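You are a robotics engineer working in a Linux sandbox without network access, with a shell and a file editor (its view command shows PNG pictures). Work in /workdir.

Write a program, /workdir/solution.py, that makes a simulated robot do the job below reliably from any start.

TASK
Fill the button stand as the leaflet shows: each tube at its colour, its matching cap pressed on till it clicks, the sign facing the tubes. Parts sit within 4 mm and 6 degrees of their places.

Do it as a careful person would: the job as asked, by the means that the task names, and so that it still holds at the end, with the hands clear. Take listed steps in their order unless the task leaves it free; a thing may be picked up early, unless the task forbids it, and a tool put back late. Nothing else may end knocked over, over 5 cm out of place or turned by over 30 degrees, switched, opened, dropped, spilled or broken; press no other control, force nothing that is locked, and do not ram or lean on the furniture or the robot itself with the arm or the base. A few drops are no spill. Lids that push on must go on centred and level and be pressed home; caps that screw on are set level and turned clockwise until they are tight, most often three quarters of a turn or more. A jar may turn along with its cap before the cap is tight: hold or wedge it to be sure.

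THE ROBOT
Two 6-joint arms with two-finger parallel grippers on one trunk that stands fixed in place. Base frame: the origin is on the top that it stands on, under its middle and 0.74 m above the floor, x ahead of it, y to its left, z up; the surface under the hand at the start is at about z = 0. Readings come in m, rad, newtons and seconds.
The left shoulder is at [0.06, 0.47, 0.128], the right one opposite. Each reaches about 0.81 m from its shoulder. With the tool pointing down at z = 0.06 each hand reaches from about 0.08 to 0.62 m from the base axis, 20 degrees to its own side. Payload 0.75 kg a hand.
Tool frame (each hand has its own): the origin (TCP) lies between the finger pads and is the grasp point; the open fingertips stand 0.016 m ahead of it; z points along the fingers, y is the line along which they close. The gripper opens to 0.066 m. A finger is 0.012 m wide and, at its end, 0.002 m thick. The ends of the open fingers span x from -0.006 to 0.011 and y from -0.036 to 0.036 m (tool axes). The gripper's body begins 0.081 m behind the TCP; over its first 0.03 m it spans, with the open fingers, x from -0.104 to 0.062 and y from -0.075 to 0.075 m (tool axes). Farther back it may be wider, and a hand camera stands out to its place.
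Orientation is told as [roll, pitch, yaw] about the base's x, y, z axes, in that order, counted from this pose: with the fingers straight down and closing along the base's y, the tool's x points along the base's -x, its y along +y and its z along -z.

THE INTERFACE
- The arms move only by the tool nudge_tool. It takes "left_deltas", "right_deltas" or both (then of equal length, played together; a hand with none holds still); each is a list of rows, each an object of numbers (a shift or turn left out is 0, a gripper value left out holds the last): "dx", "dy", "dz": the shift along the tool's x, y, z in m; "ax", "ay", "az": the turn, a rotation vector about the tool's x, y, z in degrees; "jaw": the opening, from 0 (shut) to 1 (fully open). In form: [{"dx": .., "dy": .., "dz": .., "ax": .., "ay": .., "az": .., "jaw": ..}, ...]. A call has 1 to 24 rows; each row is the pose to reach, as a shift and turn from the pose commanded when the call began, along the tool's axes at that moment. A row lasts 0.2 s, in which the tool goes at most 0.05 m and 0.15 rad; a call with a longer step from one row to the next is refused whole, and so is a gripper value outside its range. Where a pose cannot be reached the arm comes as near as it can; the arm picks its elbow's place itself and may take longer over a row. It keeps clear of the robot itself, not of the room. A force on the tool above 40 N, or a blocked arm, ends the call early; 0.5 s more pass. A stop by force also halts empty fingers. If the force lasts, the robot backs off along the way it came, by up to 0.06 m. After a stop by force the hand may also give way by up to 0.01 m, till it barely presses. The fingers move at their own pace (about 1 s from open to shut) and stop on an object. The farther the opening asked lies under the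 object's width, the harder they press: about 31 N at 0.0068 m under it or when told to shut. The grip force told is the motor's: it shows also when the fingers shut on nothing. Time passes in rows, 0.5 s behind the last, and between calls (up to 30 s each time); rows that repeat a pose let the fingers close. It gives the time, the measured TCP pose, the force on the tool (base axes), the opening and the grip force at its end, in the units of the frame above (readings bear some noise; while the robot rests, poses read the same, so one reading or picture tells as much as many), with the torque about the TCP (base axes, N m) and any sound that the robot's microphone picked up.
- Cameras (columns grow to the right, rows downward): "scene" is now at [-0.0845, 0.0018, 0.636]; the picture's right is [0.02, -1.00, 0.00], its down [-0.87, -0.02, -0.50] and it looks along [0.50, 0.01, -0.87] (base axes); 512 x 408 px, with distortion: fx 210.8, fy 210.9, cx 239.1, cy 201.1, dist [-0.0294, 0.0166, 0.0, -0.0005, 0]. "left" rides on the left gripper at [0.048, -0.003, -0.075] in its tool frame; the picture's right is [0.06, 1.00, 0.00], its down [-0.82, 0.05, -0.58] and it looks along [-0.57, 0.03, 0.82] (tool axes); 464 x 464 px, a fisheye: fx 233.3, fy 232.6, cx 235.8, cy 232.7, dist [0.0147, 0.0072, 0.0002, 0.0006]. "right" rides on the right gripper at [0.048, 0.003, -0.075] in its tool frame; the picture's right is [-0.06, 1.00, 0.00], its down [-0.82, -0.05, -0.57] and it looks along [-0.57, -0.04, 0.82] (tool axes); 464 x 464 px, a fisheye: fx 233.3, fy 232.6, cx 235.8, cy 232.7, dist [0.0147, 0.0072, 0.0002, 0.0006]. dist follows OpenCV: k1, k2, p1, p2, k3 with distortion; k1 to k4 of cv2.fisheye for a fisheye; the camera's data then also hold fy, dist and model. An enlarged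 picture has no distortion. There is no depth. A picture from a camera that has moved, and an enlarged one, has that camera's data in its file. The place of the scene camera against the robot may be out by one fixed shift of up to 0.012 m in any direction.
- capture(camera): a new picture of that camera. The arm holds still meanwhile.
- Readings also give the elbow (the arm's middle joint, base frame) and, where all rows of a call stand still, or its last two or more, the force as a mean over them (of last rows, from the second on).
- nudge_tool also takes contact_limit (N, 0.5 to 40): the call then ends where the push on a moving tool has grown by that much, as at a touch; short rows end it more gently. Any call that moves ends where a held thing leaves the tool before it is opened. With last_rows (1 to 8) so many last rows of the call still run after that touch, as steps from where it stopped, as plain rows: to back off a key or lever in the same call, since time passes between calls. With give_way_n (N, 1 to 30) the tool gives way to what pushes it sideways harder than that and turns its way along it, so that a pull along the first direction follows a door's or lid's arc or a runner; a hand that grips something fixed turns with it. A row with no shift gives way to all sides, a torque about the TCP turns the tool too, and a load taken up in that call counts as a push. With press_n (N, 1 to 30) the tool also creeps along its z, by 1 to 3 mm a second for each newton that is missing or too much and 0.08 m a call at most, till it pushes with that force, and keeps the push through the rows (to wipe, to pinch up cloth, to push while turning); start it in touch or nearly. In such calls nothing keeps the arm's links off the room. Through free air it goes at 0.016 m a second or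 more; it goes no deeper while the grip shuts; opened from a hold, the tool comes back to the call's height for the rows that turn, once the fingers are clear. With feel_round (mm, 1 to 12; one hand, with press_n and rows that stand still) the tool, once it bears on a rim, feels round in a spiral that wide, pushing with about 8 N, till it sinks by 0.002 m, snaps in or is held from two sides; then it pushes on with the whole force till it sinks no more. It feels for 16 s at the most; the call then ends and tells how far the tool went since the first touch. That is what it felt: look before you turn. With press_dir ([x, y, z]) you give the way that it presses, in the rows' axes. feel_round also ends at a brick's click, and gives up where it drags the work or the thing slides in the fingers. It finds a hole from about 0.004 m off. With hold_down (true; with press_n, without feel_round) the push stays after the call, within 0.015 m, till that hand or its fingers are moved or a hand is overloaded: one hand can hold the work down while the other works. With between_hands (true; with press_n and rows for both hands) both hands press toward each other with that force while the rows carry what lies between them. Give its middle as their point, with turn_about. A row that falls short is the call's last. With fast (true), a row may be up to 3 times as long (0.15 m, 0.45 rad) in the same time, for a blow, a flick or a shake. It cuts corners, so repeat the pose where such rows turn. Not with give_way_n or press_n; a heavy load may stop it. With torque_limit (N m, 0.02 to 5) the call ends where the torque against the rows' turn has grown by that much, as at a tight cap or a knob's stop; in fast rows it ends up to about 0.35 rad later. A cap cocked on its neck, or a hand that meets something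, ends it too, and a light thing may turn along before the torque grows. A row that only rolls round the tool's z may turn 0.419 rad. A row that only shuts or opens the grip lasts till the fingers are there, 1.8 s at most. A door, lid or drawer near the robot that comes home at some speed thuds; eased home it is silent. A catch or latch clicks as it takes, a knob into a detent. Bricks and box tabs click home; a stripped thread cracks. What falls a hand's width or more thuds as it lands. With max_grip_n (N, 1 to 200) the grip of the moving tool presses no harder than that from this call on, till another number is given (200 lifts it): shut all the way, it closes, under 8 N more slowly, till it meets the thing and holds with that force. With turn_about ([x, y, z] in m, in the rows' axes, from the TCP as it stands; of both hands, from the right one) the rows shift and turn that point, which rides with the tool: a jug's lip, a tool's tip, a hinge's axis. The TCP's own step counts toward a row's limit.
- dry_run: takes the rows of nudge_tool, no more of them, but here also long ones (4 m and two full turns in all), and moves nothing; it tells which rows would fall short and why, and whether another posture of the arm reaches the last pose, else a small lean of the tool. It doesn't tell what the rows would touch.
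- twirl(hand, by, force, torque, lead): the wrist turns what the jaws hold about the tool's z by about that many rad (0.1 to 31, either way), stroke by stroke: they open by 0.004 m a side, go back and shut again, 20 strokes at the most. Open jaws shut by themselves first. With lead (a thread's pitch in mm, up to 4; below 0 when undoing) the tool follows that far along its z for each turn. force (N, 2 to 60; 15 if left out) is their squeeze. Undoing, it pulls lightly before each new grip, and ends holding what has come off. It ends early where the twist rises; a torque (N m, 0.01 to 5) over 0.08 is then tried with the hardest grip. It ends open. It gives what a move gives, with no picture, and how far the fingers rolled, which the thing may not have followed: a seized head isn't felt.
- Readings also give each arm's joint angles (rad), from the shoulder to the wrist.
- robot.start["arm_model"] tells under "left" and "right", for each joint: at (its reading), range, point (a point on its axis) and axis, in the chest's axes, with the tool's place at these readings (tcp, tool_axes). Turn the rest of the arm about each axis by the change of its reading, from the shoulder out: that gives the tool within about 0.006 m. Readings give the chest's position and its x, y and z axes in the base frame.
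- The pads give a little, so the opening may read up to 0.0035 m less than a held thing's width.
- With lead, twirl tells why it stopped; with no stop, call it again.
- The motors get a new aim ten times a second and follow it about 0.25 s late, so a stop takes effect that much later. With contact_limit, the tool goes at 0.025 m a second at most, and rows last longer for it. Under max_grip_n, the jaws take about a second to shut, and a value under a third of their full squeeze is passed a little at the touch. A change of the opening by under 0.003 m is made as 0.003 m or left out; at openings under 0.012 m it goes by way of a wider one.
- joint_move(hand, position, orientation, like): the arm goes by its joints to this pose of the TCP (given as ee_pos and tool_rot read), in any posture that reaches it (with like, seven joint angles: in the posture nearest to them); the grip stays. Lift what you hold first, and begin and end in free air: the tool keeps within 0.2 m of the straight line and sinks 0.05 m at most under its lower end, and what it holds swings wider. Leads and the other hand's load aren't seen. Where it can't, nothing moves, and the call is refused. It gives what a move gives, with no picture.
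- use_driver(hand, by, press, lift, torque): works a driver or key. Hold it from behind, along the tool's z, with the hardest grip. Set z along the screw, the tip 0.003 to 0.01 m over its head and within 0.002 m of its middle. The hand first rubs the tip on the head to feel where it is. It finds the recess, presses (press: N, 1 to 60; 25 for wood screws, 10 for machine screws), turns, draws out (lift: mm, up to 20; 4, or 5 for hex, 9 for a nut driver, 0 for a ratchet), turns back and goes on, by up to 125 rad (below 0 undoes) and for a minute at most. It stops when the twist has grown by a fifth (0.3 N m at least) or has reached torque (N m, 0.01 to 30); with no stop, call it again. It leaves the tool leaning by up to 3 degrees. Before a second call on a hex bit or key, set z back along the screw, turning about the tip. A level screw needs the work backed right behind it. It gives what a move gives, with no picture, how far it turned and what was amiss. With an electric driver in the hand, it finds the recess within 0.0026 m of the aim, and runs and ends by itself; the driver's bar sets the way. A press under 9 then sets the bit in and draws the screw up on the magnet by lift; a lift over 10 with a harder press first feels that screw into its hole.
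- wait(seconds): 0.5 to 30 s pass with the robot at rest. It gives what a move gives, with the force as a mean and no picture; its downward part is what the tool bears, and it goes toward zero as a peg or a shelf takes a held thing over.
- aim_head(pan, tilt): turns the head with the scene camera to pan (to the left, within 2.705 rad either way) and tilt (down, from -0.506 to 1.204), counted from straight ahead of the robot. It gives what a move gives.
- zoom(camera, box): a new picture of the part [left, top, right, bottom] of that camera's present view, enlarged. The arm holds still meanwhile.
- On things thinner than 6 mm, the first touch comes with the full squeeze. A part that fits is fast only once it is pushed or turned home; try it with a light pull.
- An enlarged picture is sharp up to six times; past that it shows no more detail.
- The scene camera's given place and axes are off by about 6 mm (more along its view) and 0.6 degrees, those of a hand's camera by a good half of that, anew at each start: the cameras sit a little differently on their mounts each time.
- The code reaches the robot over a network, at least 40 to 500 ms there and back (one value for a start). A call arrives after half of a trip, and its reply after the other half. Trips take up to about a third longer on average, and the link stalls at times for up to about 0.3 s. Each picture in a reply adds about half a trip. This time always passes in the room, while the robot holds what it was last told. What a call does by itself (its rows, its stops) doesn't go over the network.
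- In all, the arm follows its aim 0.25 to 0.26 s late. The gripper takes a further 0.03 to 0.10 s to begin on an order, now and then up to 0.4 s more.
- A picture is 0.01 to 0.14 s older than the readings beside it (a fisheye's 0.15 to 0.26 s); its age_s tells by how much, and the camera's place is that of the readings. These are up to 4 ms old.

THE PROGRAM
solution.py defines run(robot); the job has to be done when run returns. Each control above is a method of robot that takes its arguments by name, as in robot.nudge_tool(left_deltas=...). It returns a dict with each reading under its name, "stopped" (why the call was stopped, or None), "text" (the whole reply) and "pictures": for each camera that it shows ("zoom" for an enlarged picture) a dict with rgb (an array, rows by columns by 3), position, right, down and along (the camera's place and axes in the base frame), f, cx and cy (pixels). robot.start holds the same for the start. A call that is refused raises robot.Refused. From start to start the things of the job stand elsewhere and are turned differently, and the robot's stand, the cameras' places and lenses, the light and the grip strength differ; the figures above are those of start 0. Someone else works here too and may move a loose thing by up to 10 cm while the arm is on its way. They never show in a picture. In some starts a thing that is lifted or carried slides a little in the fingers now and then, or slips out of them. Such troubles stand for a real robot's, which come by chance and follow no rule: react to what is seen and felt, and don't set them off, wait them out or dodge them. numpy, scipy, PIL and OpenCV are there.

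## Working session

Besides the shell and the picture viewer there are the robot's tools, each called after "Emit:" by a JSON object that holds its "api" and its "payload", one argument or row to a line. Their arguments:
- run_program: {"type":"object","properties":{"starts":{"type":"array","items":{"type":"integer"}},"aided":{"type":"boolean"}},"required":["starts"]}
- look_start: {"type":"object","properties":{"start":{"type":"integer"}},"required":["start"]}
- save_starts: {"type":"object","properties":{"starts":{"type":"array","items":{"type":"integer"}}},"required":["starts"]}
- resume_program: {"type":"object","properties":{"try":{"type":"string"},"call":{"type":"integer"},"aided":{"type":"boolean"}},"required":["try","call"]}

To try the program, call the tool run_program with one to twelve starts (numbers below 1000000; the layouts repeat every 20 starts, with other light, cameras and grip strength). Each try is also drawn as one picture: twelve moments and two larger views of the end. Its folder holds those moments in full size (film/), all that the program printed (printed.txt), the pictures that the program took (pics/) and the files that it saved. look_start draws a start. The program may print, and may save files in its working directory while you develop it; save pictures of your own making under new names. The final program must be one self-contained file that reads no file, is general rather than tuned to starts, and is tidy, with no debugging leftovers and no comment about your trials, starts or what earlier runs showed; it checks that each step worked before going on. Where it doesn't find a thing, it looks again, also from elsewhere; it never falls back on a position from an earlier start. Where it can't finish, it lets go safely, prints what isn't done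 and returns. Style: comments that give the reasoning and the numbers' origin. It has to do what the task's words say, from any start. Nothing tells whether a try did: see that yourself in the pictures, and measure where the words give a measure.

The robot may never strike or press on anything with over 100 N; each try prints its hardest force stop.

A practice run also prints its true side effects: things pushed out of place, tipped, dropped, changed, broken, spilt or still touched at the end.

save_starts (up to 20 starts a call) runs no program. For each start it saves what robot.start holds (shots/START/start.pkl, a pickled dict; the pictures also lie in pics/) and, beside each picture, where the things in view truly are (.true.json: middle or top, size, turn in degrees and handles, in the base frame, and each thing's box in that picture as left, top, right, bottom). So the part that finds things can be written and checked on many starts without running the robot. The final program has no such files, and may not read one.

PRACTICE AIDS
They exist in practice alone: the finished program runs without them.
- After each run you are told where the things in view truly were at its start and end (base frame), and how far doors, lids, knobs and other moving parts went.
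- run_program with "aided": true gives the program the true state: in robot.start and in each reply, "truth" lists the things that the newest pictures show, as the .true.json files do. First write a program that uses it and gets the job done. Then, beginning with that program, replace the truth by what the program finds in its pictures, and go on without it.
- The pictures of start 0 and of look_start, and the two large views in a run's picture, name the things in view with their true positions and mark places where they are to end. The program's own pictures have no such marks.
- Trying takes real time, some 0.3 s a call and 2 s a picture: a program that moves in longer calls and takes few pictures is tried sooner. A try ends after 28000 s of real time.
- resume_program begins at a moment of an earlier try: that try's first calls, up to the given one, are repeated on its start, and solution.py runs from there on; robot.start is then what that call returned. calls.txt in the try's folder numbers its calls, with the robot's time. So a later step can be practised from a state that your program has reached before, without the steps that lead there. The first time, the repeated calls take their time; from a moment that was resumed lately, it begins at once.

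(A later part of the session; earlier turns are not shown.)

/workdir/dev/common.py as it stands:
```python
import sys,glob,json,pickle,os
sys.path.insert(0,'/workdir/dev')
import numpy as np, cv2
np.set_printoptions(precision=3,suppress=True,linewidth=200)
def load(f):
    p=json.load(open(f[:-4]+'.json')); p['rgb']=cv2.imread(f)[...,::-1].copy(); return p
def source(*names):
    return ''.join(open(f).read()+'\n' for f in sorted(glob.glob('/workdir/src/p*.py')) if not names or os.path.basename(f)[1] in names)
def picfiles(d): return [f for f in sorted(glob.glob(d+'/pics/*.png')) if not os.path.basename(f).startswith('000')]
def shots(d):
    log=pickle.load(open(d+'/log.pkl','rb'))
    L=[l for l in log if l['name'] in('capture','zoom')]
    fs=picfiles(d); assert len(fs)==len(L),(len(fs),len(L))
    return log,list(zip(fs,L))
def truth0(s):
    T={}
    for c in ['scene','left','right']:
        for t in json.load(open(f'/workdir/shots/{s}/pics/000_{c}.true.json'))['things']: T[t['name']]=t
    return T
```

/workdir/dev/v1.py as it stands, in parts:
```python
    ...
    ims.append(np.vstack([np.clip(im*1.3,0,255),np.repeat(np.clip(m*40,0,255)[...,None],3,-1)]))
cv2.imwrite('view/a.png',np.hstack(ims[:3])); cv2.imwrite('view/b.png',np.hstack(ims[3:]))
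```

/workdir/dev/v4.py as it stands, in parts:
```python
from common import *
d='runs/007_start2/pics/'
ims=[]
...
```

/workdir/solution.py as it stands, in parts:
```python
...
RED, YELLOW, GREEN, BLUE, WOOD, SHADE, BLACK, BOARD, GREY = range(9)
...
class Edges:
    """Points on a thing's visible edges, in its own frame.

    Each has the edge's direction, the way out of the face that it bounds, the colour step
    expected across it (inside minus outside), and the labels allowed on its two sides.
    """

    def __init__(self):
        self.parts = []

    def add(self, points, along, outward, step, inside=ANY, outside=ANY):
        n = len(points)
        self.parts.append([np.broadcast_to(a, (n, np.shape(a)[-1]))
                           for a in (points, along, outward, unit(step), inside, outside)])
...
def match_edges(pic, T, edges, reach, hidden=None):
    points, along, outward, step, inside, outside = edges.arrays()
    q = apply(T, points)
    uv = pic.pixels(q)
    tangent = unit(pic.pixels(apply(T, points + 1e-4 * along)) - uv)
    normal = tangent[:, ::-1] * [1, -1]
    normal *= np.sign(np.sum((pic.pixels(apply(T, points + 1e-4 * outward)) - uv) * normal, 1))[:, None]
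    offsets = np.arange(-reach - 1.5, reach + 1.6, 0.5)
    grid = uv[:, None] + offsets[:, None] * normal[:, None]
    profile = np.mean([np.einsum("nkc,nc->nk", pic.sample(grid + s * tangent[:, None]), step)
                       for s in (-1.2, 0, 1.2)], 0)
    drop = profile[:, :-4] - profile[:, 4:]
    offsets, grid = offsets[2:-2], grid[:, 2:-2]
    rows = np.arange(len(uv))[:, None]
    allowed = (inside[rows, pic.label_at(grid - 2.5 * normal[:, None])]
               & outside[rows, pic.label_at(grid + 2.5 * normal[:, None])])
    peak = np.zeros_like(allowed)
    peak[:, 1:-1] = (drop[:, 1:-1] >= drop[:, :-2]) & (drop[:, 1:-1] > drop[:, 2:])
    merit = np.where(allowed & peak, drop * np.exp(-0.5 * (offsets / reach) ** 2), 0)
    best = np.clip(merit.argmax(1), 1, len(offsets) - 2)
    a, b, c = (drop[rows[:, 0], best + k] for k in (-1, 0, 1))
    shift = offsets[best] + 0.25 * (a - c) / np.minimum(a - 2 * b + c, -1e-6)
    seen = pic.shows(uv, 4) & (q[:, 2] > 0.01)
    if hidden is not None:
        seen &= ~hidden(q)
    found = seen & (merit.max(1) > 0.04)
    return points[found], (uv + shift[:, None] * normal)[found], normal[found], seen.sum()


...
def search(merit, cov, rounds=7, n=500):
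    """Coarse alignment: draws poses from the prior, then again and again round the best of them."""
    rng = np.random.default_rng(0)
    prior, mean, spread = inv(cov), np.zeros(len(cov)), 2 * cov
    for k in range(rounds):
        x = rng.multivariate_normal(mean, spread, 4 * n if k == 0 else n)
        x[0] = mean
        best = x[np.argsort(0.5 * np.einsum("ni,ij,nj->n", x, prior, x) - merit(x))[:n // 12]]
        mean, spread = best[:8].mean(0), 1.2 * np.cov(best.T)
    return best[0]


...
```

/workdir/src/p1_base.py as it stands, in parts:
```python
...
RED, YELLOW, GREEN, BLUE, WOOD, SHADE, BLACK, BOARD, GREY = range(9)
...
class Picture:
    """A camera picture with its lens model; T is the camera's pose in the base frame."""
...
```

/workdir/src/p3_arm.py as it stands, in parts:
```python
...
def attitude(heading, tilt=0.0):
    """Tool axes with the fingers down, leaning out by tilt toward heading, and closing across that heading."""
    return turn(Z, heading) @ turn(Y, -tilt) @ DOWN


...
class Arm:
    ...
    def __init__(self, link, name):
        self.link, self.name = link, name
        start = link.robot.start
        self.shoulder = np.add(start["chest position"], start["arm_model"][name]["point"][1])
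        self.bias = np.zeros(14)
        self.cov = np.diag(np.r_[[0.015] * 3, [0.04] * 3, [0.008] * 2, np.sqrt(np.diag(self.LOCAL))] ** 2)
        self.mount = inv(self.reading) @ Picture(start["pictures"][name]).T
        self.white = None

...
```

View /workdir/view/a.png

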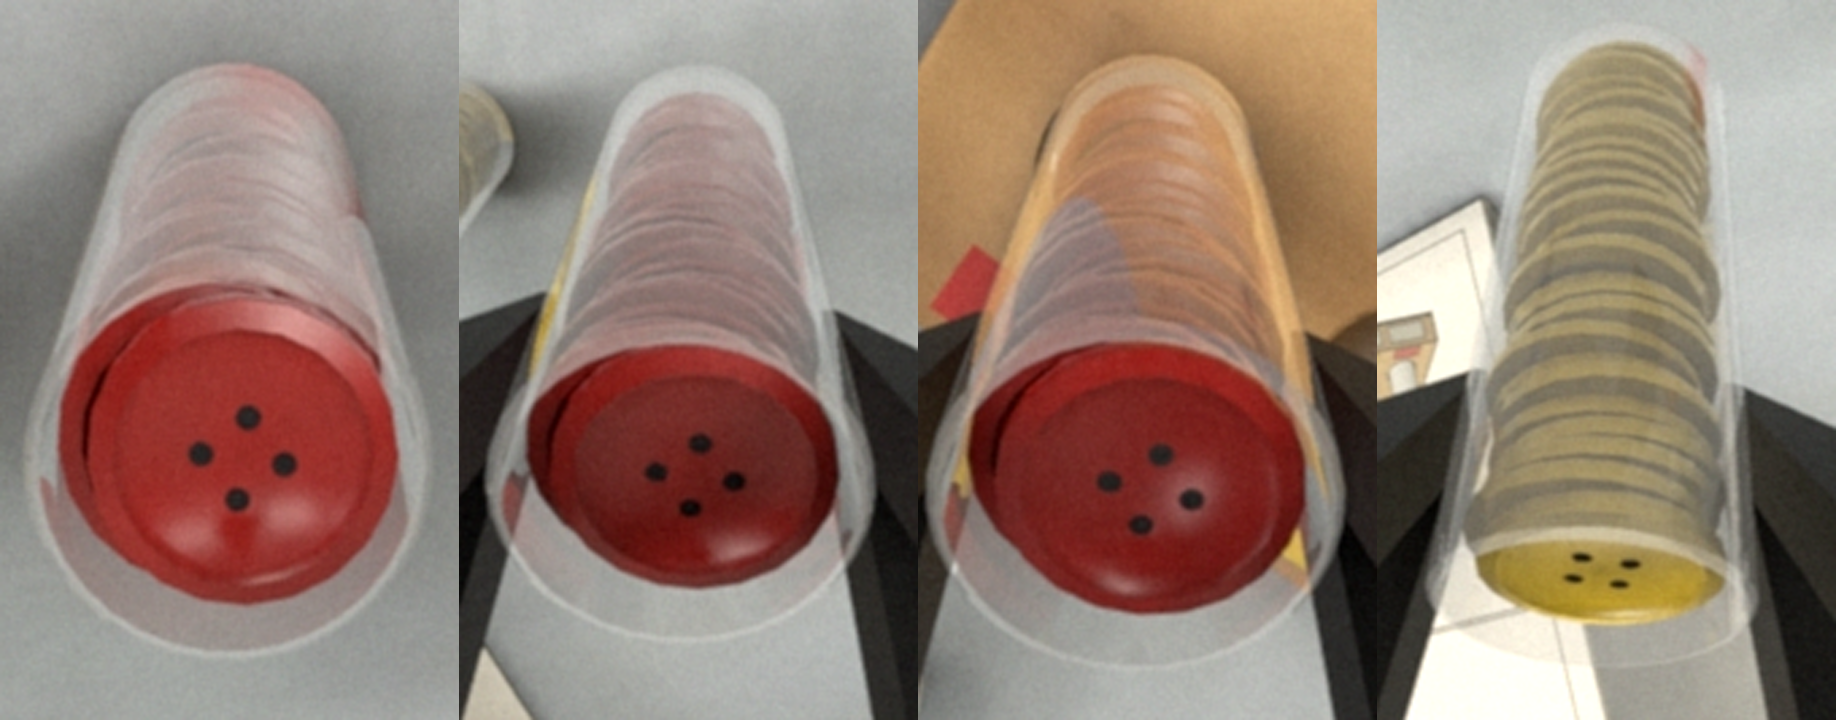

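```bash
cd /workdir; cat > dev/v5.py <<'E'
from common import *
exec(source('1','2'))
def st(pic,m):
    hsv=cv2.cvtColor(pic.rgb,cv2.COLOR_RGB2HSV)[m]
    return np.percentile(hsv,[5,50,95],axis=0).T.round(2).tolist()
for s in range(10):
    log,sh=shots(f'runs/005_start{s}')
    full=Picture(load(sh[0][0])); z=Picture(load(sh[4][0]),full.white); c=Picture(load(sh[2][0]),full.white)
    er=lambda m,k: cv2.erode(m.astype(np.uint8),np.ones((k,k)))>0
    h,sa,v=np.moveaxis(cv2.cvtColor(z.rgb,cv2.COLOR_RGB2HSV),-1,0)
    g=np.linalg.norm(z.rgb[:,2:]-z.rgb[:,:-2],axis=-1)
    hp=[Picture(load(sh[k][0])) for k in (5,10)]
    print(s,'board',np.round(st(z,er((h>110)&(h<200)&(sa>.25)&(v<.5),9)),2).tolist(),'green',np.round(st(c,er(c.labels==GREEN,3)),2).tolist(),'grain %.3f'%np.median(g),['%.3f'%np.median(np.linalg.norm(p.rgb[50:200,102:380]-p.rgb[50:200,100:378],axis=-1)) for p in hp])
E
python3 dev/v5.py
```

```text
0 board [[138.27, 156.15, 160.66], [0.29, 0.38, 0.41], [0.26, 0.31, 0.32]] green [[131.06, 132.76, 133.58], [0.44, 0.54, 0.57], [0.73, 0.87, 0.97]] grain 0.008 ['0.009', '0.016']
1 board [[138.54, 155.61, 159.05], [0.29, 0.38, 0.41], [0.26, 0.3, 0.31]] green [[129.49, 133.31, 133.86], [0.45, 0.51, 0.6], [0.74, 0.98, 1.04]] grain 0.005 ['0.008', '0.020']
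2 board [[139.07, 155.0, 158.35], [0.3, 0.39, 0.42], [0.27, 0.32, 0.34]] green [[129.26, 131.45, 132.45], [0.44, 0.53, 0.58], [0.7, 0.92, 0.95]] grain 0.009 ['0.014', '0.014']
3 board [[139.97, 155.77, 161.6], [0.32, 0.41, 0.46], [0.24, 0.28, 0.3]] green [[128.91, 131.45, 132.82], [0.49, 0.55, 0.58], [0.68, 0.75, 0.97]] grain 0.018 ['0.009', '0.025']
4 board [[139.66, 152.93, 157.86], [0.28, 0.34, 0.37], [0.26, 0.29, 0.3]] green [[130.26, 131.98, 133.01], [0.48, 0.55, 0.58], [0.72, 0.81, 0.98]] grain 0.006 ['0.009', '0.014']
5 board [[143.59, 158.18, 162.83], [0.31, 0.4, 0.44], [0.28, 0.33, 0.35]] green [[129.38, 132.76, 134.57], [0.43, 0.54, 0.58], [0.73, 0.79, 0.98]] grain 0.013 ['0.010', '0.017']
6 board [[141.8, 155.98, 161.61], [0.31, 0.39, 0.43], [0.26, 0.29, 0.31]] green [[130.48, 132.45, 133.87], [0.48, 0.55, 0.6], [0.68, 0.77, 0.98]] grain 0.014 ['0.016', '0.020']
7 board [[134.61, 155.83, 159.49], [0.29, 0.4, 0.42], [0.24, 0.29, 0.3]] green [[130.87, 132.72, 133.51], [0.43, 0.53, 0.59], [0.73, 0.91, 0.99]] grain 0.007 ['0.009', '0.015']
8 board [[138.61, 153.57, 159.13], [0.29, 0.37, 0.4], [0.24, 0.28, 0.29]] green [[128.85, 131.94, 132.8], [0.48, 0.52, 0.58], [0.73, 0.97, 0.99]] grain 0.009 ['0.009', '0.012']
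9 board [[140.31, 155.24, 160.38], [0.3, 0.39, 0.42], [0.26, 0.29, 0.31]] green [[129.51, 132.37, 133.59], [0.5, 0.54, 0.61], [0.7, 0.77, 1.0]] grain 0.011 ['0.018', '0.011']
```

```bash
cd /workdir; mkdir -p old; cp -r src old/src_a; git init -q . 2>/dev/null; printf 'runs/\nshots/\nview/\npics/\nstart0/\nold/\n*.pkl\n' > .gitignore
rm src/p3_arm.py
cat > src/p1_base.py <<'E'
import cv2
import numpy as np
from scipy.ndimage import map_coordinates
from scipy.spatial.transform import Rotation

# ---------------------------------------------------------------- poses (4 x 4 matrices, singly or in stacks)

X, Y, Z = np.eye(3)
inv = np.linalg.inv


def length(v):
    return np.linalg.norm(v, axis=-1)


def unit(v):
    return v / np.maximum(length(v), 1e-12)[..., None]


def wrap(angle):
    return (angle + np.pi) % (2 * np.pi) - np.pi


def around(n):
    return np.arange(n) * 2 * np.pi / n


def radial(angles):
    return np.stack([np.cos(angles), np.sin(angles), np.zeros_like(angles)], -1)


def bearing(v):
    return np.arctan2(v[..., 1], v[..., 0])


def turn(axis, angle):
    return Rotation.from_rotvec(np.multiply.outer(angle, axis)).as_matrix()


def pose(position=(0, 0, 0), axes=np.eye(3)):
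    T = np.zeros(np.broadcast_shapes(np.shape(position)[:-1], np.shape(axes)[:-2]) + (4, 4))
    T[..., :3, :3], T[..., :3, 3], T[..., 3, 3] = axes, position, 1
    return T


def twist(v):
    """The pose given by a shift v[:3] and a rotation vector v[3:]."""
    v = np.asarray(v, float)
    return pose(v[..., :3], Rotation.from_rotvec(v[..., 3:]).as_matrix())


def untwist(T):
    return np.r_[T[:3, 3], Rotation.from_matrix(T[:3, :3]).as_rotvec()]


def raised(T, height):
    return pose(height * Z) @ T


def apply(T, points):
    points = np.asarray(points, float)
    shift = T[..., :3, 3] if points.ndim == 1 else T[..., None, :3, 3]
    return points @ np.swapaxes(T[..., :3, :3], -1, -2) + shift


def lean(T):
    """The angle between the pose's z axis and straight up."""
    return np.arccos(np.clip(T[2, 2], -1, 1))


# ---------------------------------------------------------------- pictures

COLOURS = ("red", "yellow", "green", "blue")
LABELS = RED, YELLOW, GREEN, BLUE, WOOD, SHADE, BLACK, BOARD, GREY, WHITE = range(10)
# The first five labels' colours, as multiples of the grey table's.
TINT = np.array([[1.23, 0.44, 0.41], [1.46, 1.27, 0.38], [0.44, 0.93, 0.53], [0.40, 0.66, 1.16], [1.22, 0.95, 0.64]])
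LUMA = np.ones(3)


def classify(rgb):
    """Labels each pixel. Hues: red 2, wood 32, yellow 48, green 132, the sign's board 155, blue 220 degrees.

    The bounds on brightness are low, since the hand shades what it is near.
    """
    h, s, v = np.moveaxis(cv2.cvtColor(rgb, cv2.COLOR_RGB2HSV), -1, 0)
    labels = np.full(h.shape, GREY, np.uint8)
    labels[v < 0.36] = BLACK
    labels[rgb.min(-1) > 1.11] = WHITE
    woody = (h > 16) & (h <= 42) & (s > 0.24)
    labels[woody & (v > 0.16)] = SHADE
    labels[woody & (v > 0.72)] = WOOD
    labels[(h > 125) & (h < 190) & (s > 0.22) & (v > 0.1) & (v <= 0.5)] = BOARD
    labels[((h < 13) | (h > 345)) & (s > 0.42) & (v > 0.25)] = RED
    labels[(h > 42) & (h < 68) & (s > 0.48) & (v > 0.4)] = YELLOW
    labels[(h > 105) & (((h < 148) & (s > 0.32) & (v > 0.5)) | ((h < 141) & (s > 0.45) & (v > 0.22)))] = GREEN
    labels[(h > 205) & (h < 238) & (s > 0.42) & (v > 0.28)] = BLUE
    return labels


class Picture:
    """A camera's picture with its lens model; T is the camera's pose in the base frame.

    The colours are divided by the table's (white), which takes out the camera's brightness and cast.
    """

    def __init__(self, data, white=None):
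        axes = np.array([data["right"], data["down"], data["along"]], float).T
        self.T = pose(data["position"], Rotation.from_matrix(axes).as_matrix())
        self.f = np.array([data["f"], data.get("fy", data["f"])])
        self.c = np.array([data["cx"], data["cy"]])
        self.fisheye = data.get("model") == "fisheye"
        self.k = np.array(data.get("dist", np.zeros(5)), float)
        raw = np.asarray(data["rgb"], np.float32)
        self.size = np.array(raw.shape[1::-1])
        self.white = self.table_colour(raw) if white is None else white
        self.rgb = cv2.GaussianBlur(raw / self.white.astype(np.float32), (0, 0), 0.7)
        self.labels = classify(self.rgb)
        # Most of any picture is plain, so the median colour change over two pixels is the camera's grain.
        change = np.sqrt(sum(np.sum(cv2.Sobel(self.rgb, -1, *d, scale=0.25) ** 2, -1) for d in ((1, 0), (0, 1))))
        self.grain = float(np.median(change))
        self.busy = cv2.GaussianBlur(np.clip((change - 1.5 * self.grain) / 0.015, 0, 1), (0, 0), 1.5)

    @staticmethod
    def table_colour(raw):
        px = raw[::3, ::3].reshape(-1, 3)
        top = px.max(1)
        grey = px[(top > 60) & (top - px.min(1) < 0.22 * top)]
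        return np.median(grey, axis=0) if len(grey) > 200 else np.full(3, 140.0)

    def pixels(self, q):
        """Where points given in the camera's own frame show in the picture (OpenCV's two lens models)."""
        k = self.k
        if self.fisheye:
            r = np.maximum(np.hypot(q[..., 0], q[..., 1]), 1e-9)
            t = np.arctan2(r, q[..., 2])
            t2 = t * t
            bent = t * (1 + t2 * (k[0] + t2 * (k[1] + t2 * (k[2] + t2 * k[3]))))
            return q[..., :2] * (bent / r)[..., None] * self.f + self.c
        depth = np.maximum(q[..., 2], 1e-4)
        x, y = q[..., 0] / depth, q[..., 1] / depth
        r2 = x * x + y * y
        gain = 1 + r2 * (k[0] + r2 * (k[1] + r2 * k[4]))
        return np.stack([x * gain + 2 * k[2] * x * y + k[3] * (r2 + 2 * x * x),
                         y * gain + 2 * k[3] * x * y + k[2] * (r2 + 2 * y * y)], -1) * self.f + self.c

    def project(self, points):
        return self.pixels(apply(inv(self.T), points))

    def rays(self, uv):
        """Unit rays through pixels, in the base frame (the lens model, inverted by iteration)."""
        uv = np.asarray(uv, float)
        p = (uv - self.c) / self.f
        for _ in range(8):
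            if self.fisheye:
                t = np.maximum(length(p), 1e-9)[..., None]
                ray = np.concatenate([p / t * np.sin(t), np.cos(t)], -1)
            else:
                ray = unit(np.concatenate([p, np.ones_like(p[..., :1])], -1))
            p = p + (uv - self.pixels(ray)) / self.f
        return ray @ self.T[:3, :3].T

    def on_plane(self, uv, z):
        d = self.rays(uv)
        return self.T[:3, 3] + d * ((z - self.T[2, 3]) / np.minimum(d[..., 2:], -1e-3))

    def shows(self, uv, margin=0):
        return np.all((uv >= margin) & (uv <= self.size - 1 - margin), axis=-1)

    def sample(self, uv):
        at = [uv[..., 1], uv[..., 0]]
        return np.stack([map_coordinates(self.rgb[..., c], at, order=1, mode="nearest") for c in range(3)], -1)

    def look_up(self, table, uv, outside):
        u, v = np.moveaxis(np.clip(np.rint(uv), 0, self.size - 1).astype(int), -1, 0)
        return np.where(self.shows(uv), table[v, u], outside)

    def label_at(self, uv):
        """The label of each pixel; outside the picture BLACK, the arms' colour, which says nothing."""
        return self.look_up(self.labels, uv, BLACK)

    def score(self, T, points, gains):
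        """Sums the gains of the labels under the points, given in the frame(s) T of the camera's frame."""
        table = np.zeros(len(LABELS))
        table[list(gains)] = list(gains.values())
        return table[self.label_at(self.pixels(apply(T, np.reshape(points, (-1, 3)))))].sum(-1)

E
cat > src/p2_fit.py <<'E'

# ---------------------------------------------------------------- laying models of things over pictures

def label_set(*labels):
    return np.isin(LABELS, labels)


ANY = label_set(*LABELS)
OUTLINE = np.zeros(3)  # in place of a colour step: the outermost edge, whichever way its step goes


class Edges:
    """Points on a thing's visible edges, in its own frame.

    Each has the edge's direction, the way out of the face that it bounds, and its looks: the colour step
    expected across it (inside minus outside) and the labels allowed on its two sides.
    """

    def __init__(self):
        self.parts = []

    def add(self, points, along, outward, step, inside=ANY, outside=ANY):
        self.parts.append([np.broadcast_to(a, (len(points), np.shape(a)[-1]))
                           for a in (points, along, outward, unit(step), inside, outside)])

    def line(self, a, b, outward, spacing, *looks):
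        a, b = np.array(a, float), np.array(b, float)
        n = max(2, int(length(b - a) / spacing))
        self.add(a + (b - a) * ((np.arange(n) + 1.0) / (n + 1))[:, None], unit(b - a), outward, *looks)

    def rectangle(self, centre, a, b, spacing, *looks):
        """The rectangle that reaches from the centre by the vectors a and b, either way."""
        for out, along in ((a, b), (-a, b), (b, a), (-b, a)):
            self.line(centre + out - along, centre + out + along, unit(out), spacing, *looks)

    def arc(self, centre, radius, outward, *looks):
        self.add(centre + radius * outward, np.cross(Z, outward), outward, *looks)

    def cylinder(self, eye, radius, bottom, top, *looks):
        """The outline of a cylinder about z: its near side shows its foot, its far side its top."""
        out = radial(around(48))
        near = out @ eye > radius
        self.arc(bottom * Z, radius, out[near], *looks)
        self.arc(top * Z, radius, out[~near], *looks)
        if near.any() and top - bottom > 0.01:
            for side in radial(bearing(eye) + np.array([-1, 1]) * np.arccos(radius / length(eye[:2]))):
                self.line(radius * side + bottom * Z, radius * side + top * Z, side, 0.003, *looks)

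    def arrays(self):
        return [np.concatenate(column) for column in zip(*self.parts)]


def match_edges(pic, T, edges, reach):
    """Seeks each edge point up to reach pixels across its edge; T is the model's pose in the camera's frame.

    Gives the points that were found, their pixels, the directions across, and how many were in view.
    """
    points, along, outward, step, inside, outside = edges.arrays()
    uv, ahead, out = (pic.pixels(apply(T, points + 1e-4 * d)) for d in (0, along, outward))
    tangent = unit(ahead - uv)
    normal = tangent[:, ::-1] * [1, -1]
    normal *= np.sign(np.sum((out - uv) * normal, 1))[:, None]
    offsets = np.arange(-reach - 1.5, reach + 1.6, 0.5)
    grid = uv[:, None] + offsets[:, None] * normal[:, None]
    profile = np.mean([pic.sample(grid + s * tangent[:, None]) for s in (-1.6, 0, 1.6)], 0)
    change, offsets, grid = profile[:, :-4] - profile[:, 4:], offsets[2:-2], grid[:, 2:-2]
    signed = step.any(1)[:, None]
    drop = np.where(signed, np.einsum("nkc,nc->nk", change, step), length(change))
    rows = np.arange(len(uv))
    floor = np.where(signed, 0.035, max(0.018, 1.8 * pic.grain))
    fit = (inside[rows[:, None], pic.label_at(grid - 2.5 * normal[:, None])]
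           & outside[rows[:, None], pic.label_at(grid + 2.5 * normal[:, None])] & (drop > floor))
    fit[:, 1:-1] &= (drop[:, 1:-1] >= drop[:, :-2]) & (drop[:, 1:-1] > drop[:, 2:])
    fit[:, [0, -1]] = False
    merit = fit * np.where(signed, drop * np.exp(-0.5 * (offsets / reach) ** 2),
                           np.minimum(drop, 1.5 * floor) * (2 + offsets / reach))
    best = np.clip(merit.argmax(1), 1, len(offsets) - 2)
    a, b, c = (drop[rows, best + k] for k in (-1, 0, 1))
    shift = offsets[best] + 0.25 * (a - c) / np.minimum(a - 2 * b + c, -1e-6)  # the top of a parabola
    seen = pic.shows(uv, 4) & (apply(T, points)[:, 2] > 0.01)
    found = seen & fit.any(1)
    return points[found], (uv + shift[:, None] * normal)[found], normal[found], seen.sum()


class Fit:
    """Finds unknowns x (before the pictures: zero, with covariance cov) that lay models' edges on the pictures'.

    Each view is (picture, edges_of, place): place(x) is the model's pose in the camera's frame, and edges_of(eye)
    gives the edges that show from the eye's position in the model's frame. False matches get little weight.
    """

    def __init__(self, views, cov, start, reaches=(6, 4, 2.5, 2)):
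        prior, x = inv(cov), np.array(start, float)
        for reach in reaches:
            self.matches = [match_edges(pic, place(x), edges_of(inv(place(x))[:3, 3]), reach)
                            for pic, edges_of, place in views]

            def misses(x):
                return np.concatenate([np.sum((pic.pixels(apply(place(x), points)) - uv) * normal, 1)
                                       for (pic, _, place), (points, uv, normal, _) in zip(views, self.matches)])

            for scale in (0.6, 0.4, 0.3):
                r = misses(x)
                J = np.stack([(misses(x + 1e-6 * e) - r) / 1e-6 for e in np.eye(len(x))], 1)
                weight = 1 / (1 + (r / (scale * reach)) ** 2) ** 2
                information = J.T @ (J * weight[:, None]) + prior
                x = x - np.linalg.solve(information, J.T @ (weight * r) + prior @ x)
        self.x, self.cov = x, inv(information)
        self.hits = int(np.sum(np.abs(misses(x)) < 1))
        self.share = self.hits / max(1, sum(match[3] for match in self.matches))


def search(merit, cov, rounds=7, n=300):
    """Coarse alignment: draws unknowns by their covariance, then again and again round the best of them."""
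    rng = np.random.default_rng(0)
    prior, mean, spread = inv(cov), np.zeros(len(cov)), 2 * cov
    for k in range(rounds):
        x = rng.multivariate_normal(mean, spread, 4 * n if k == 0 else n)
        x[0] = mean
        best = x[np.argsort(0.5 * np.einsum("ni,ij,nj->n", x, prior, x) - merit(x))[:n // 10]]
        mean, spread = best[:8].mean(0), 1.2 * np.cov(best.T)
    return best[0]


def doubts(mm, degrees):
    """The covariance of a twist whose shifts and turns are each uncertain by that much."""
    return np.diag(np.maximum(np.r_[np.multiply(mm, 0.001), np.radians(degrees)], 1e-5) ** 2)

E
cat > src/p3_things.py <<'E'

# ---------------------------------------------------------------- the things (all sizes measured in the pictures)

DOWN = np.diag([-1.0, 1.0, -1.0])
PAD = 0.004 * X  # the middle of a fingertip lies this far off the TCP


def attitude(heading, tilt):
    """Tool axes with the fingers down, leaning out by tilt toward heading, and closing across that heading."""
    return turn(Z, heading) @ turn(Y, -tilt) @ DOWN


def pinch(point, heading, tilt, depth):
    """A thing's pose in the tool frame when its point lies between the pads, that far behind the fingertips."""
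    return inv(pose(point, attitude(heading, tilt)) @ pose((depth - 0.016) * Z - PAD))


class Solid:
    """A box, or a cylinder about z, that stands on the origin of T and reaches by half along x and y."""

    def __init__(self, T, half, height, is_round=False):
        self.T, self.is_round = T @ pose(height / 2 * Z), is_round
        self.half = np.r_[half, height / 2]

    def distance(self, points):
        q = np.abs(apply(inv(self.T), points))
        if self.is_round:
            q[..., 0], q[..., 1] = np.hypot(q[..., 0], q[..., 1]), 0
        q -= self.half
        return length(np.maximum(q, 0)) + np.minimum(q.max(-1), 0)


class Thing:
    """T is its pose in the base frame. merit(pic, T) tells roughly how well a picture shows it at the poses T
    of the camera's frame, and edges(eye) what an exact fit goes by."""

    T = None
    pivot = np.zeros(3)
    least_hits = 40

    def align(self, pic, T, cov, pivot=None):
        """The pose near T, uncertain by cov about the pivot, at which the picture shows it; None if it doesn't."""
        P = pose(self.pivot if pivot is None else pivot)
        before, after = inv(pic.T) @ T @ P, inv(P)

        def place(x):
            return before @ twist(x) @ after

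        fit = Fit([(pic, self.edges, place)], cov, search(lambda x: self.merit(pic, place(x)), cov))
        return pic.T @ place(fit.x) if fit.hits >= self.least_hits and self.shows(pic, place(fit.x)) else None

    def shows(self, pic, T):
        return True


class Stand(Thing):
    """Its frame lies in the middle of its top, x along the row of holes, y toward the slot."""

    name, least_hits = "stand", 70
    HALF, HEIGHT = np.array([0.125, 0.055]), 0.040
    HOLES, HOLE_RADIUS, HOLE_DEPTH = np.array([[x, -0.012, 0] for x in (-0.087, -0.029, 0.029, 0.087)]), 0.018, 0.026
    MARKS, MARK_HALF = HOLES * X - 0.043 * Y, (0.017 * X, 0.007 * Y)
    SLOT, SLOT_HALF = 0.039 * Y, (0.0715 * X, 0.0035 * Y)
    colours = None  # of the marks, along x

    def solids(self):
        return [Solid(raised(self.T, -self.HEIGHT), self.HALF, self.HEIGHT)]

    def edges(self, eye):
        edges, wood = Edges(), label_set(WOOD)
        for hole, mark, colour in zip(self.HOLES, self.MARKS, self.colours):
            edges.arc(hole, self.HOLE_RADIUS, radial(around(32)), -LUMA, label_set(SHADE, WOOD), wood)
            edges.rectangle(mark, *self.MARK_HALF, 0.003, TINT[colour] - TINT[WOOD], label_set(colour), wood)
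        edges.rectangle(self.SLOT, *self.SLOT_HALF, 0.004, -LUMA, label_set(SHADE, BLACK), wood)
        a, b = self.HALF[0] * X, self.HALF[1] * Y
        for out, along in ((a, b), (-a, b), (b, a), (-b, a)):
            if (eye - out) @ unit(out) < -0.005:  # only the far edges stand against the table
                edges.line(out - along, out + along, unit(out), 0.005, X - Z, wood, label_set(GREY, WHITE))
        return edges

    def merit(self, pic, T):
        cross = np.array([[0, 0, 0], X, -X, Y, -Y])
        wood = [[x, y, 0] for x in np.linspace(-0.116, 0.116, 9) for y in (0.018, 0.05)]
        wood += [[x, y, 0] for x in np.linspace(-0.116, 0.116, 5) for y in (-0.012, -0.046)]
        beyond = [[x, y, 0] for x in np.linspace(-0.11, 0.11, 5) for y in (-0.066, 0.066)]
        beyond += [[x, y, 0] for x in (-0.137, 0.137) for y in (-0.04, 0, 0.04)]
        merit = pic.score(T, wood, {WOOD: 1, SHADE: 0.2, GREY: -1.5, WHITE: -1.5}) + pic.score(T, beyond, {WOOD: -0.7})
        merit += pic.score(T, self.HOLES[:, None] + 0.011 * cross, {SHADE: 1, WOOD: -0.3, GREY: -0.5})
        merit += pic.score(T, self.SLOT + np.linspace(-0.06, 0.06, 5)[:, None] * X, {SHADE: 0.5, GREY: -0.5})
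        for k, mark in enumerate(self.MARKS):
            gains = dict.fromkeys(range(4) if self.colours is None else [self.colours[k]], 2)
            merit += pic.score(T, mark + cross * [0.012, 0.004, 0], {**gains, GREY: -0.5})
        return merit


class RoundPart(Thing):
    """A tube or a cap. Its frame lies in the middle of its underside, and a coloured button shows on top."""

    BUTTON = 0.0125
    turns = pose(axes=turn(Z, around(24)))

    def __init__(self, colour):
        self.colour, self.name = colour, f"{COLOURS[colour]} {type(self).__name__.lower()}"
        self.pivot = self.TOP * Z

    def solids(self):
        return [Solid(self.T, (self.RADIUS, self.RADIUS), self.HEIGHT, True)]

    def skin(self):
        return np.concatenate([self.RADIUS * radial(around(10)) + z * Z for z in np.arange(0, self.HEIGHT, 0.018)])

    def button_merit(self, pic, T):
        ring = radial(around(12))
        return sum(pic.score(T, self.TOP * Z + r * ring, {self.colour: gain})
                   for r, gain in ((0.006, 0.5), (0.011, 0.5), (0.0145, -0.4), (0.02, -0.2)))

    def shows(self, pic, T):
        return pic.score(T, self.TOP * Z + 0.008 * radial(around(12)), {self.colour: 1}) >= 4


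class Tube(RoundPart):
    RADIUS, BORE, HEIGHT, TOP = 0.016, 0.0148, 0.090, 0.083

    def edges(self, eye):
        edges, out, colour = Edges(), radial(around(48)), label_set(self.colour)
        edges.cylinder(eye, self.RADIUS, 0, self.HEIGHT, OUTLINE)
        # The rim is paler than what shows through the mouth, most of all in the channel that the colour lacks.
        edges.arc(self.HEIGHT * Z, self.BORE, out, -np.eye(3)[TINT[self.colour].argmin()])
        # The top button may lie a millimetre off the axis, so only a few points of its far edge count.
        far = out[::3][out[::3] @ unit(eye * [1, 1, 0]) < -0.2]
        edges.arc(self.TOP * Z, self.BUTTON, far, TINT[self.colour] - 1, colour, ~colour)
        return edges

    def merit(self, pic, T):
        """The stack of buttons makes the clear tube busy with edges, against plain table or wood."""
        edges = Edges()
        edges.cylinder(inv(T[0])[:3, 3], self.RADIUS, 0, self.HEIGHT, OUTLINE)
        points, _, outward = edges.arrays()[:3]
        merit = self.button_merit(pic, T)
        for offset, gain in ((-0.004, 0.1), (-0.0005, 0.2), (0.0015, -0.2), (0.004, -0.1)):
            merit += gain * pic.look_up(pic.busy, pic.pixels(apply(T, points + offset * outward)), 0.3).sum(-1)
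        return merit


class Cap(RoundPart):
    RADIUS, BODY, HEIGHT, TOP = 0.019, 0.016, 0.0194, 0.0194
    least_hits = 25

    def edges(self, eye):
        edges, colour = Edges(), label_set(self.colour)
        edges.cylinder(eye, self.BUTTON, self.BODY, self.TOP, TINT[self.colour] - 1.3, colour, ~colour)
        edges.cylinder(eye, self.RADIUS, 0, self.BODY, OUTLINE)
        return edges

    def merit(self, pic, T):
        return self.button_merit(pic, T)

E
cat > dev/t1.py <<'E'
from common import *
exec(source('1','2','3'))
d='runs/007_start2'; log,sh=shots(d); byname={os.path.basename(f)[:3]:(f,l) for f,l in sh}
def get(n):
    f,l=byname[n]; p=Picture(load(f),l['white'] if 'zoom' in f else None); p.T=l['T']; return p,l
def draw(pic,thing,T,sc=2):
    im=cv2.resize(np.clip(pic.rgb[...,::-1]*180,0,255).astype(np.uint8),None,fx=sc,fy=sc,interpolation=cv2.INTER_CUBIC)
    C=inv(pic.T)@T; e=thing.edges(inv(C)[:3,3]); uv=pic.pixels(apply(C,e.arrays()[0]))
    for p in uv: cv2.circle(im,tuple(np.rint((p+.5)*sc-.5).astype(int)),1,(255,0,255),-1)
    for p in match_edges(pic,C,e,3)[1]: cv2.circle(im,tuple(np.rint((p+.5)*sc-.5).astype(int)),1,(0,255,0),-1)
    return im
if __name__=='__main__':
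  ims=[]; tr=truth0(2)
  for n,th,held in (('025',Tube(0),None),('033',Tube(0),0),('045',Tube(0),0),('066',Tube(1),None),('073',Tube(1),.4),('084',Tube(1),.4),('032',Tube(0),0),('036',Tube(0),0),('072',Tube(1),.4),('076',Tube(1),.4),('083',Tube(1),.4)):
    pic,l=get(n)
    if held is None: T=pose(tr[th.name.replace(' ',' button ')]['centre'][:2]+[0]); T2=th.align(pic,T,doubts([10,10,3],[1,1,0]))
    else: T=l['tool']@pinch(0.068*Z,0,held,0.014); T2=th.align(pic,T,doubts([3,1,4],[1,4,0]),0.068*Z)
    if T2 is None: print(n,None); continue
    print(n,untwist(inv(T)@T2)*[1e3,1e3,1e3,57,57,57],apply(inv(T)@T2,.09*Z)*1e3); ims.append(draw(pic,th,T2)[:,230:-230])
  cv2.imwrite('view/a.png',np.hstack(ims[:4])); cv2.imwrite('view/b.png',np.hstack(ims[4:8]))
E
time python3 dev/t1.py
```

```text
025 [-2.932  2.694 -1.054  0.612  0.329  0.   ] [-2.414  1.728 88.94 ]
033 [-3.076  0.535 -0.849  0.348  0.219 -0.   ] [-2.73  -0.013 89.148]
045 [-3.298 -0.338 -0.762 -0.339 -0.034 -0.   ] [-3.351  0.197 89.237]
066 [-1.487  2.903  0.23  -0.002 -0.296  0.   ] [-1.955  2.906 90.229]
073 [-2.998  0.943  0.174  0.925 -0.406  0.   ] [-3.639 -0.518 90.16 ]
084 None
032 [-2.794  0.165 -1.018  0.173  0.059  0.   ] [-2.701 -0.108 88.981]
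036 [-3.801 -0.112  1.86  -0.26   1.065  0.   ] [-2.119  0.299 91.843]
072 [-2.59   0.683 -0.208  1.055 -0.07  -0.   ] [-2.7   -0.983 89.776]
076 [-8.061  1.674  4.05   1.428  2.757 -0.   ] [-3.711 -0.58  93.917]
083 [-8.318  0.78   2.667  0.733  4.088 -0.   ] [-1.87  -0.377 92.429]
real	0m2.088s
user	0m2.104s
sys	0m0.104s
```

View /workdir/view/a.png

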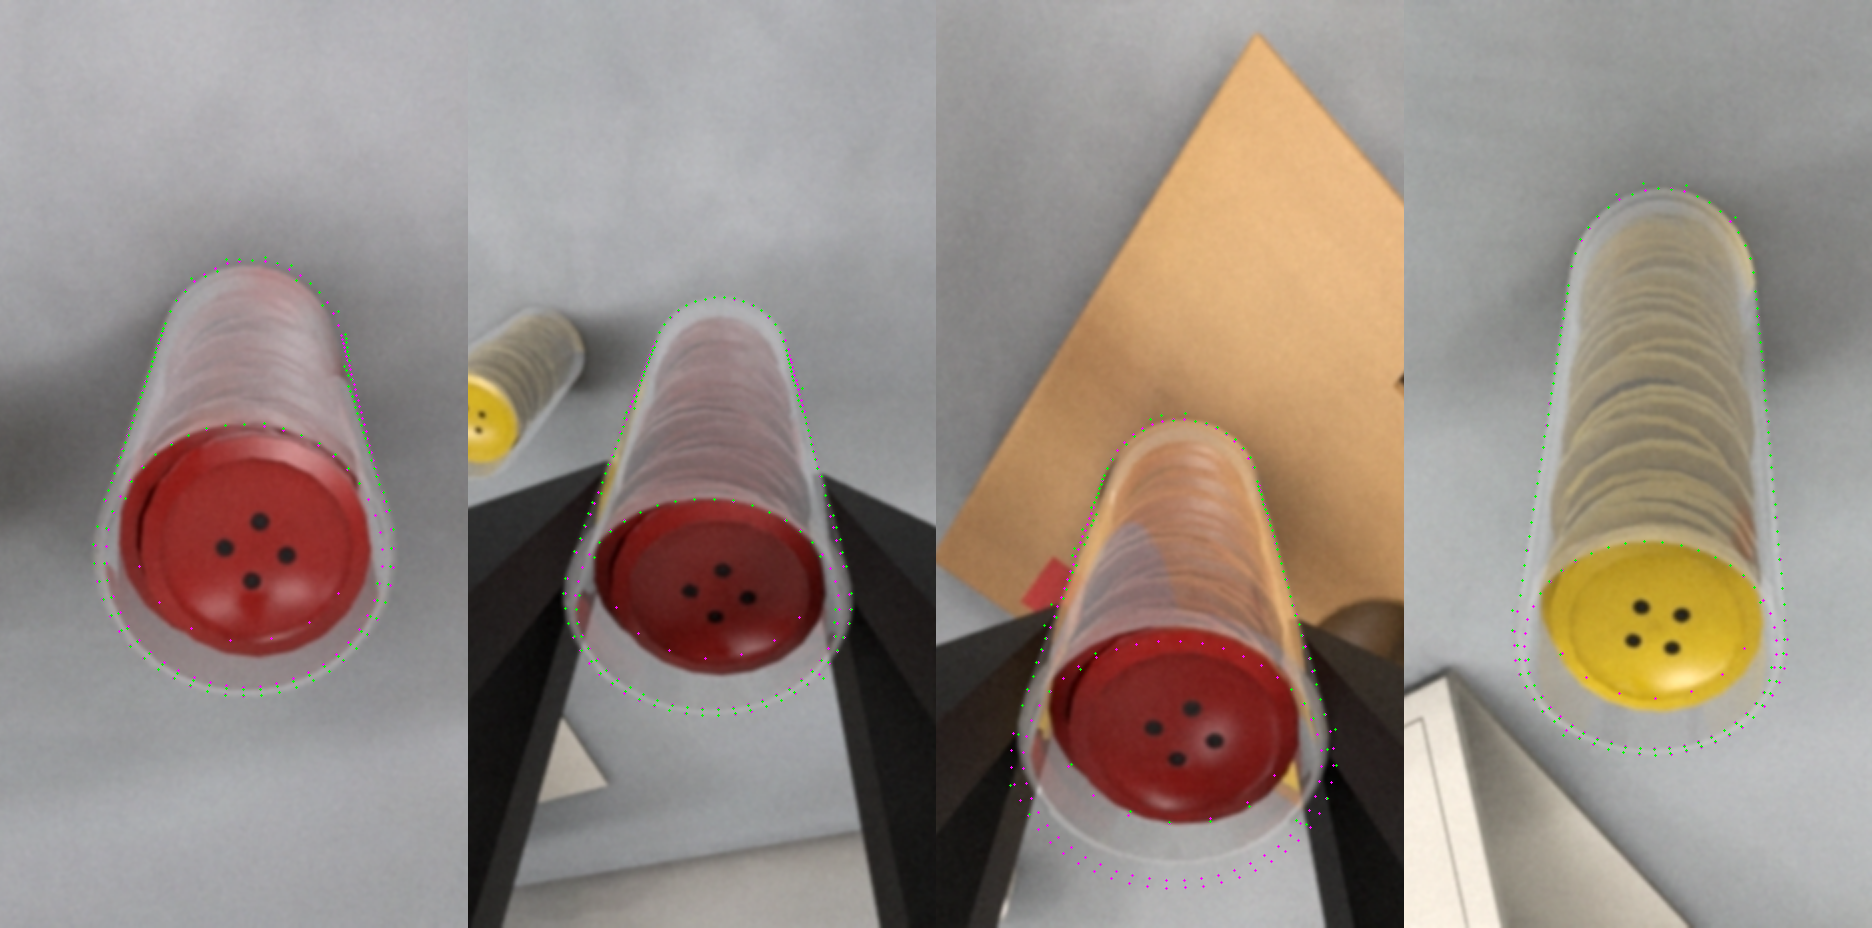

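```bash
cd /workdir; ls src; sed -i 's/0.016, 0.0148, 0.090, 0.083/0.016, 0.015, 0.090, 0.0855/' src/p3_things.py; python3 dev/t1.py
```

```text
p1_base.py
p2_fit.py
p3_things.py
025 [-2.903  2.604 -1.383  0.596  0.47   0.   ] [-2.162  1.663 88.609]
033 [-3.035  0.539 -1.251  0.332  0.434 -0.   ] [-2.35   0.015 88.745]
045 [-3.636 -0.351 -4.787 -0.369  0.586  0.   ] [-2.711  0.231 85.206]
066 [-1.696  3.044 -0.092  0.194  0.029  0.   ] [-1.651  2.737 89.908]
073 [-3.122  0.952  0.125  0.947 -0.2    0.   ] [-3.438 -0.543 90.112]
084 None
032 [-2.801  0.169 -1.429  0.149  0.305 -0.   ] [-2.319 -0.067 88.57 ]
036 [-3.285  0.196 -1.338  0.156  0.534 -0.   ] [-2.441 -0.05  88.658]
072 [-2.585  0.596 -0.22   0.856 -0.217  0.   ] [-2.927 -0.756 89.769]
076 [-3.524  0.678  0.088  0.73  -0.021  0.   ] [-3.557 -0.475 90.08 ]
083 [-7.014  1.02   0.117  0.849  1.783 -0.   ] [-4.2   -0.321 90.063]
```

View /workdir/view/b.png

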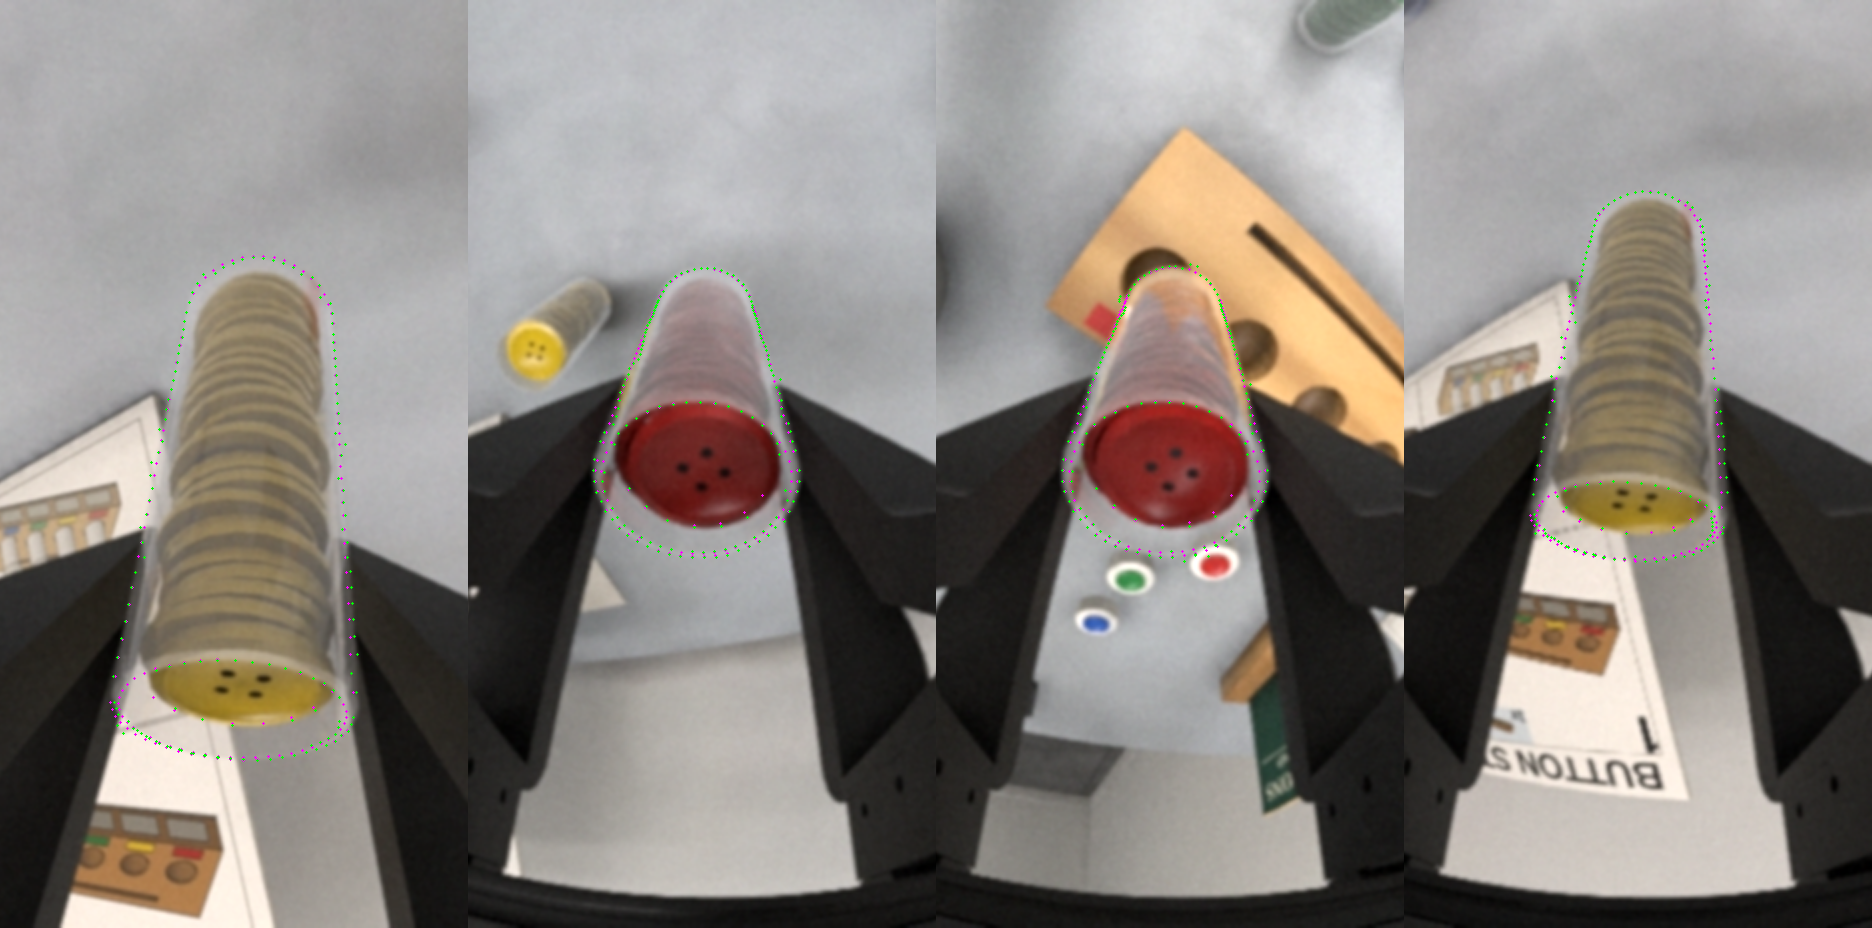

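```bash
cd /workdir; cat > dev/t2.py <<'E'
from t1 import *
ims=[]
for n,th,held in (('032',Tube(0),0),('036',Tube(0),0),('038',Tube(0),0),('043',Tube(0),0),('045',Tube(0),0),('072',Tube(1),.4),('076',Tube(1),.4),('078',Tube(1),.4),('083',Tube(1),.4)):
    pic,l=get(n)
    T=l['tool']@pinch(0.068*Z,0,held,0.014); T2=th.align(pic,T,doubts([3,1,4],[1,4,0]),0.068*Z)
    t=[t for t in l['r']['truth'] if t['name']==th.name.replace(' ',' button ')]
    print(n,untwist(inv(T)@T2)*[1e3,1e3,1e3,57,57,57], (np.array(t[0]['centre'])-apply(T2,.045*Z))*1e3 if t else '', t[0]['tilt'] if t else '',np.degrees(lean(T2)))
    if n in('043','045','078','083'): ims.append(draw(pic,th,T2)[:,230:-230])
cv2.imwrite('view/a.png',np.hstack(ims))
E
python3 dev/t2.py
```

```text
032 [-2.801  0.169 -1.429  0.149  0.305 -0.   ] [ 2.007 -2.384  0.574] 3 2.5858133569966553
036 [-3.285  0.196 -1.338  0.156  0.534 -0.   ] [-0.149  0.702  0.929] 2 2.3318124804622826
038 [-3.261  0.133 -1.506  0.154  0.593 -0.   ] [0.062 0.855 1.04 ] 1 0.5288221239365694
043 [-4.006 -0.988 -5.03  -0.705  0.849  0.   ] [ 0.989 -0.228  0.435] 0 1.229008442998524
045 [-3.636 -0.351 -4.787 -0.369  0.586  0.   ] [ 0.589 -0.162  0.188] 0 0.8456712630488119
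072 [-2.585  0.596 -0.22   0.856 -0.217  0.   ] [ 1.336 -2.448  0.543] 2 1.9987486189369796
076 [-3.524  0.678  0.088  0.73  -0.021  0.   ] [ 0.237 -1.121 -0.27 ] 2 2.314005983948682
078 [-3.597  0.632  0.149  0.744 -0.059  0.   ] [ 0.982 -0.18  -1.209] 1 1.0525343866683206
083 [-7.014  1.02   0.117  0.849  1.783 -0.   ] [ 0.966 -0.903 -0.933] 0 1.8112632596434806
```

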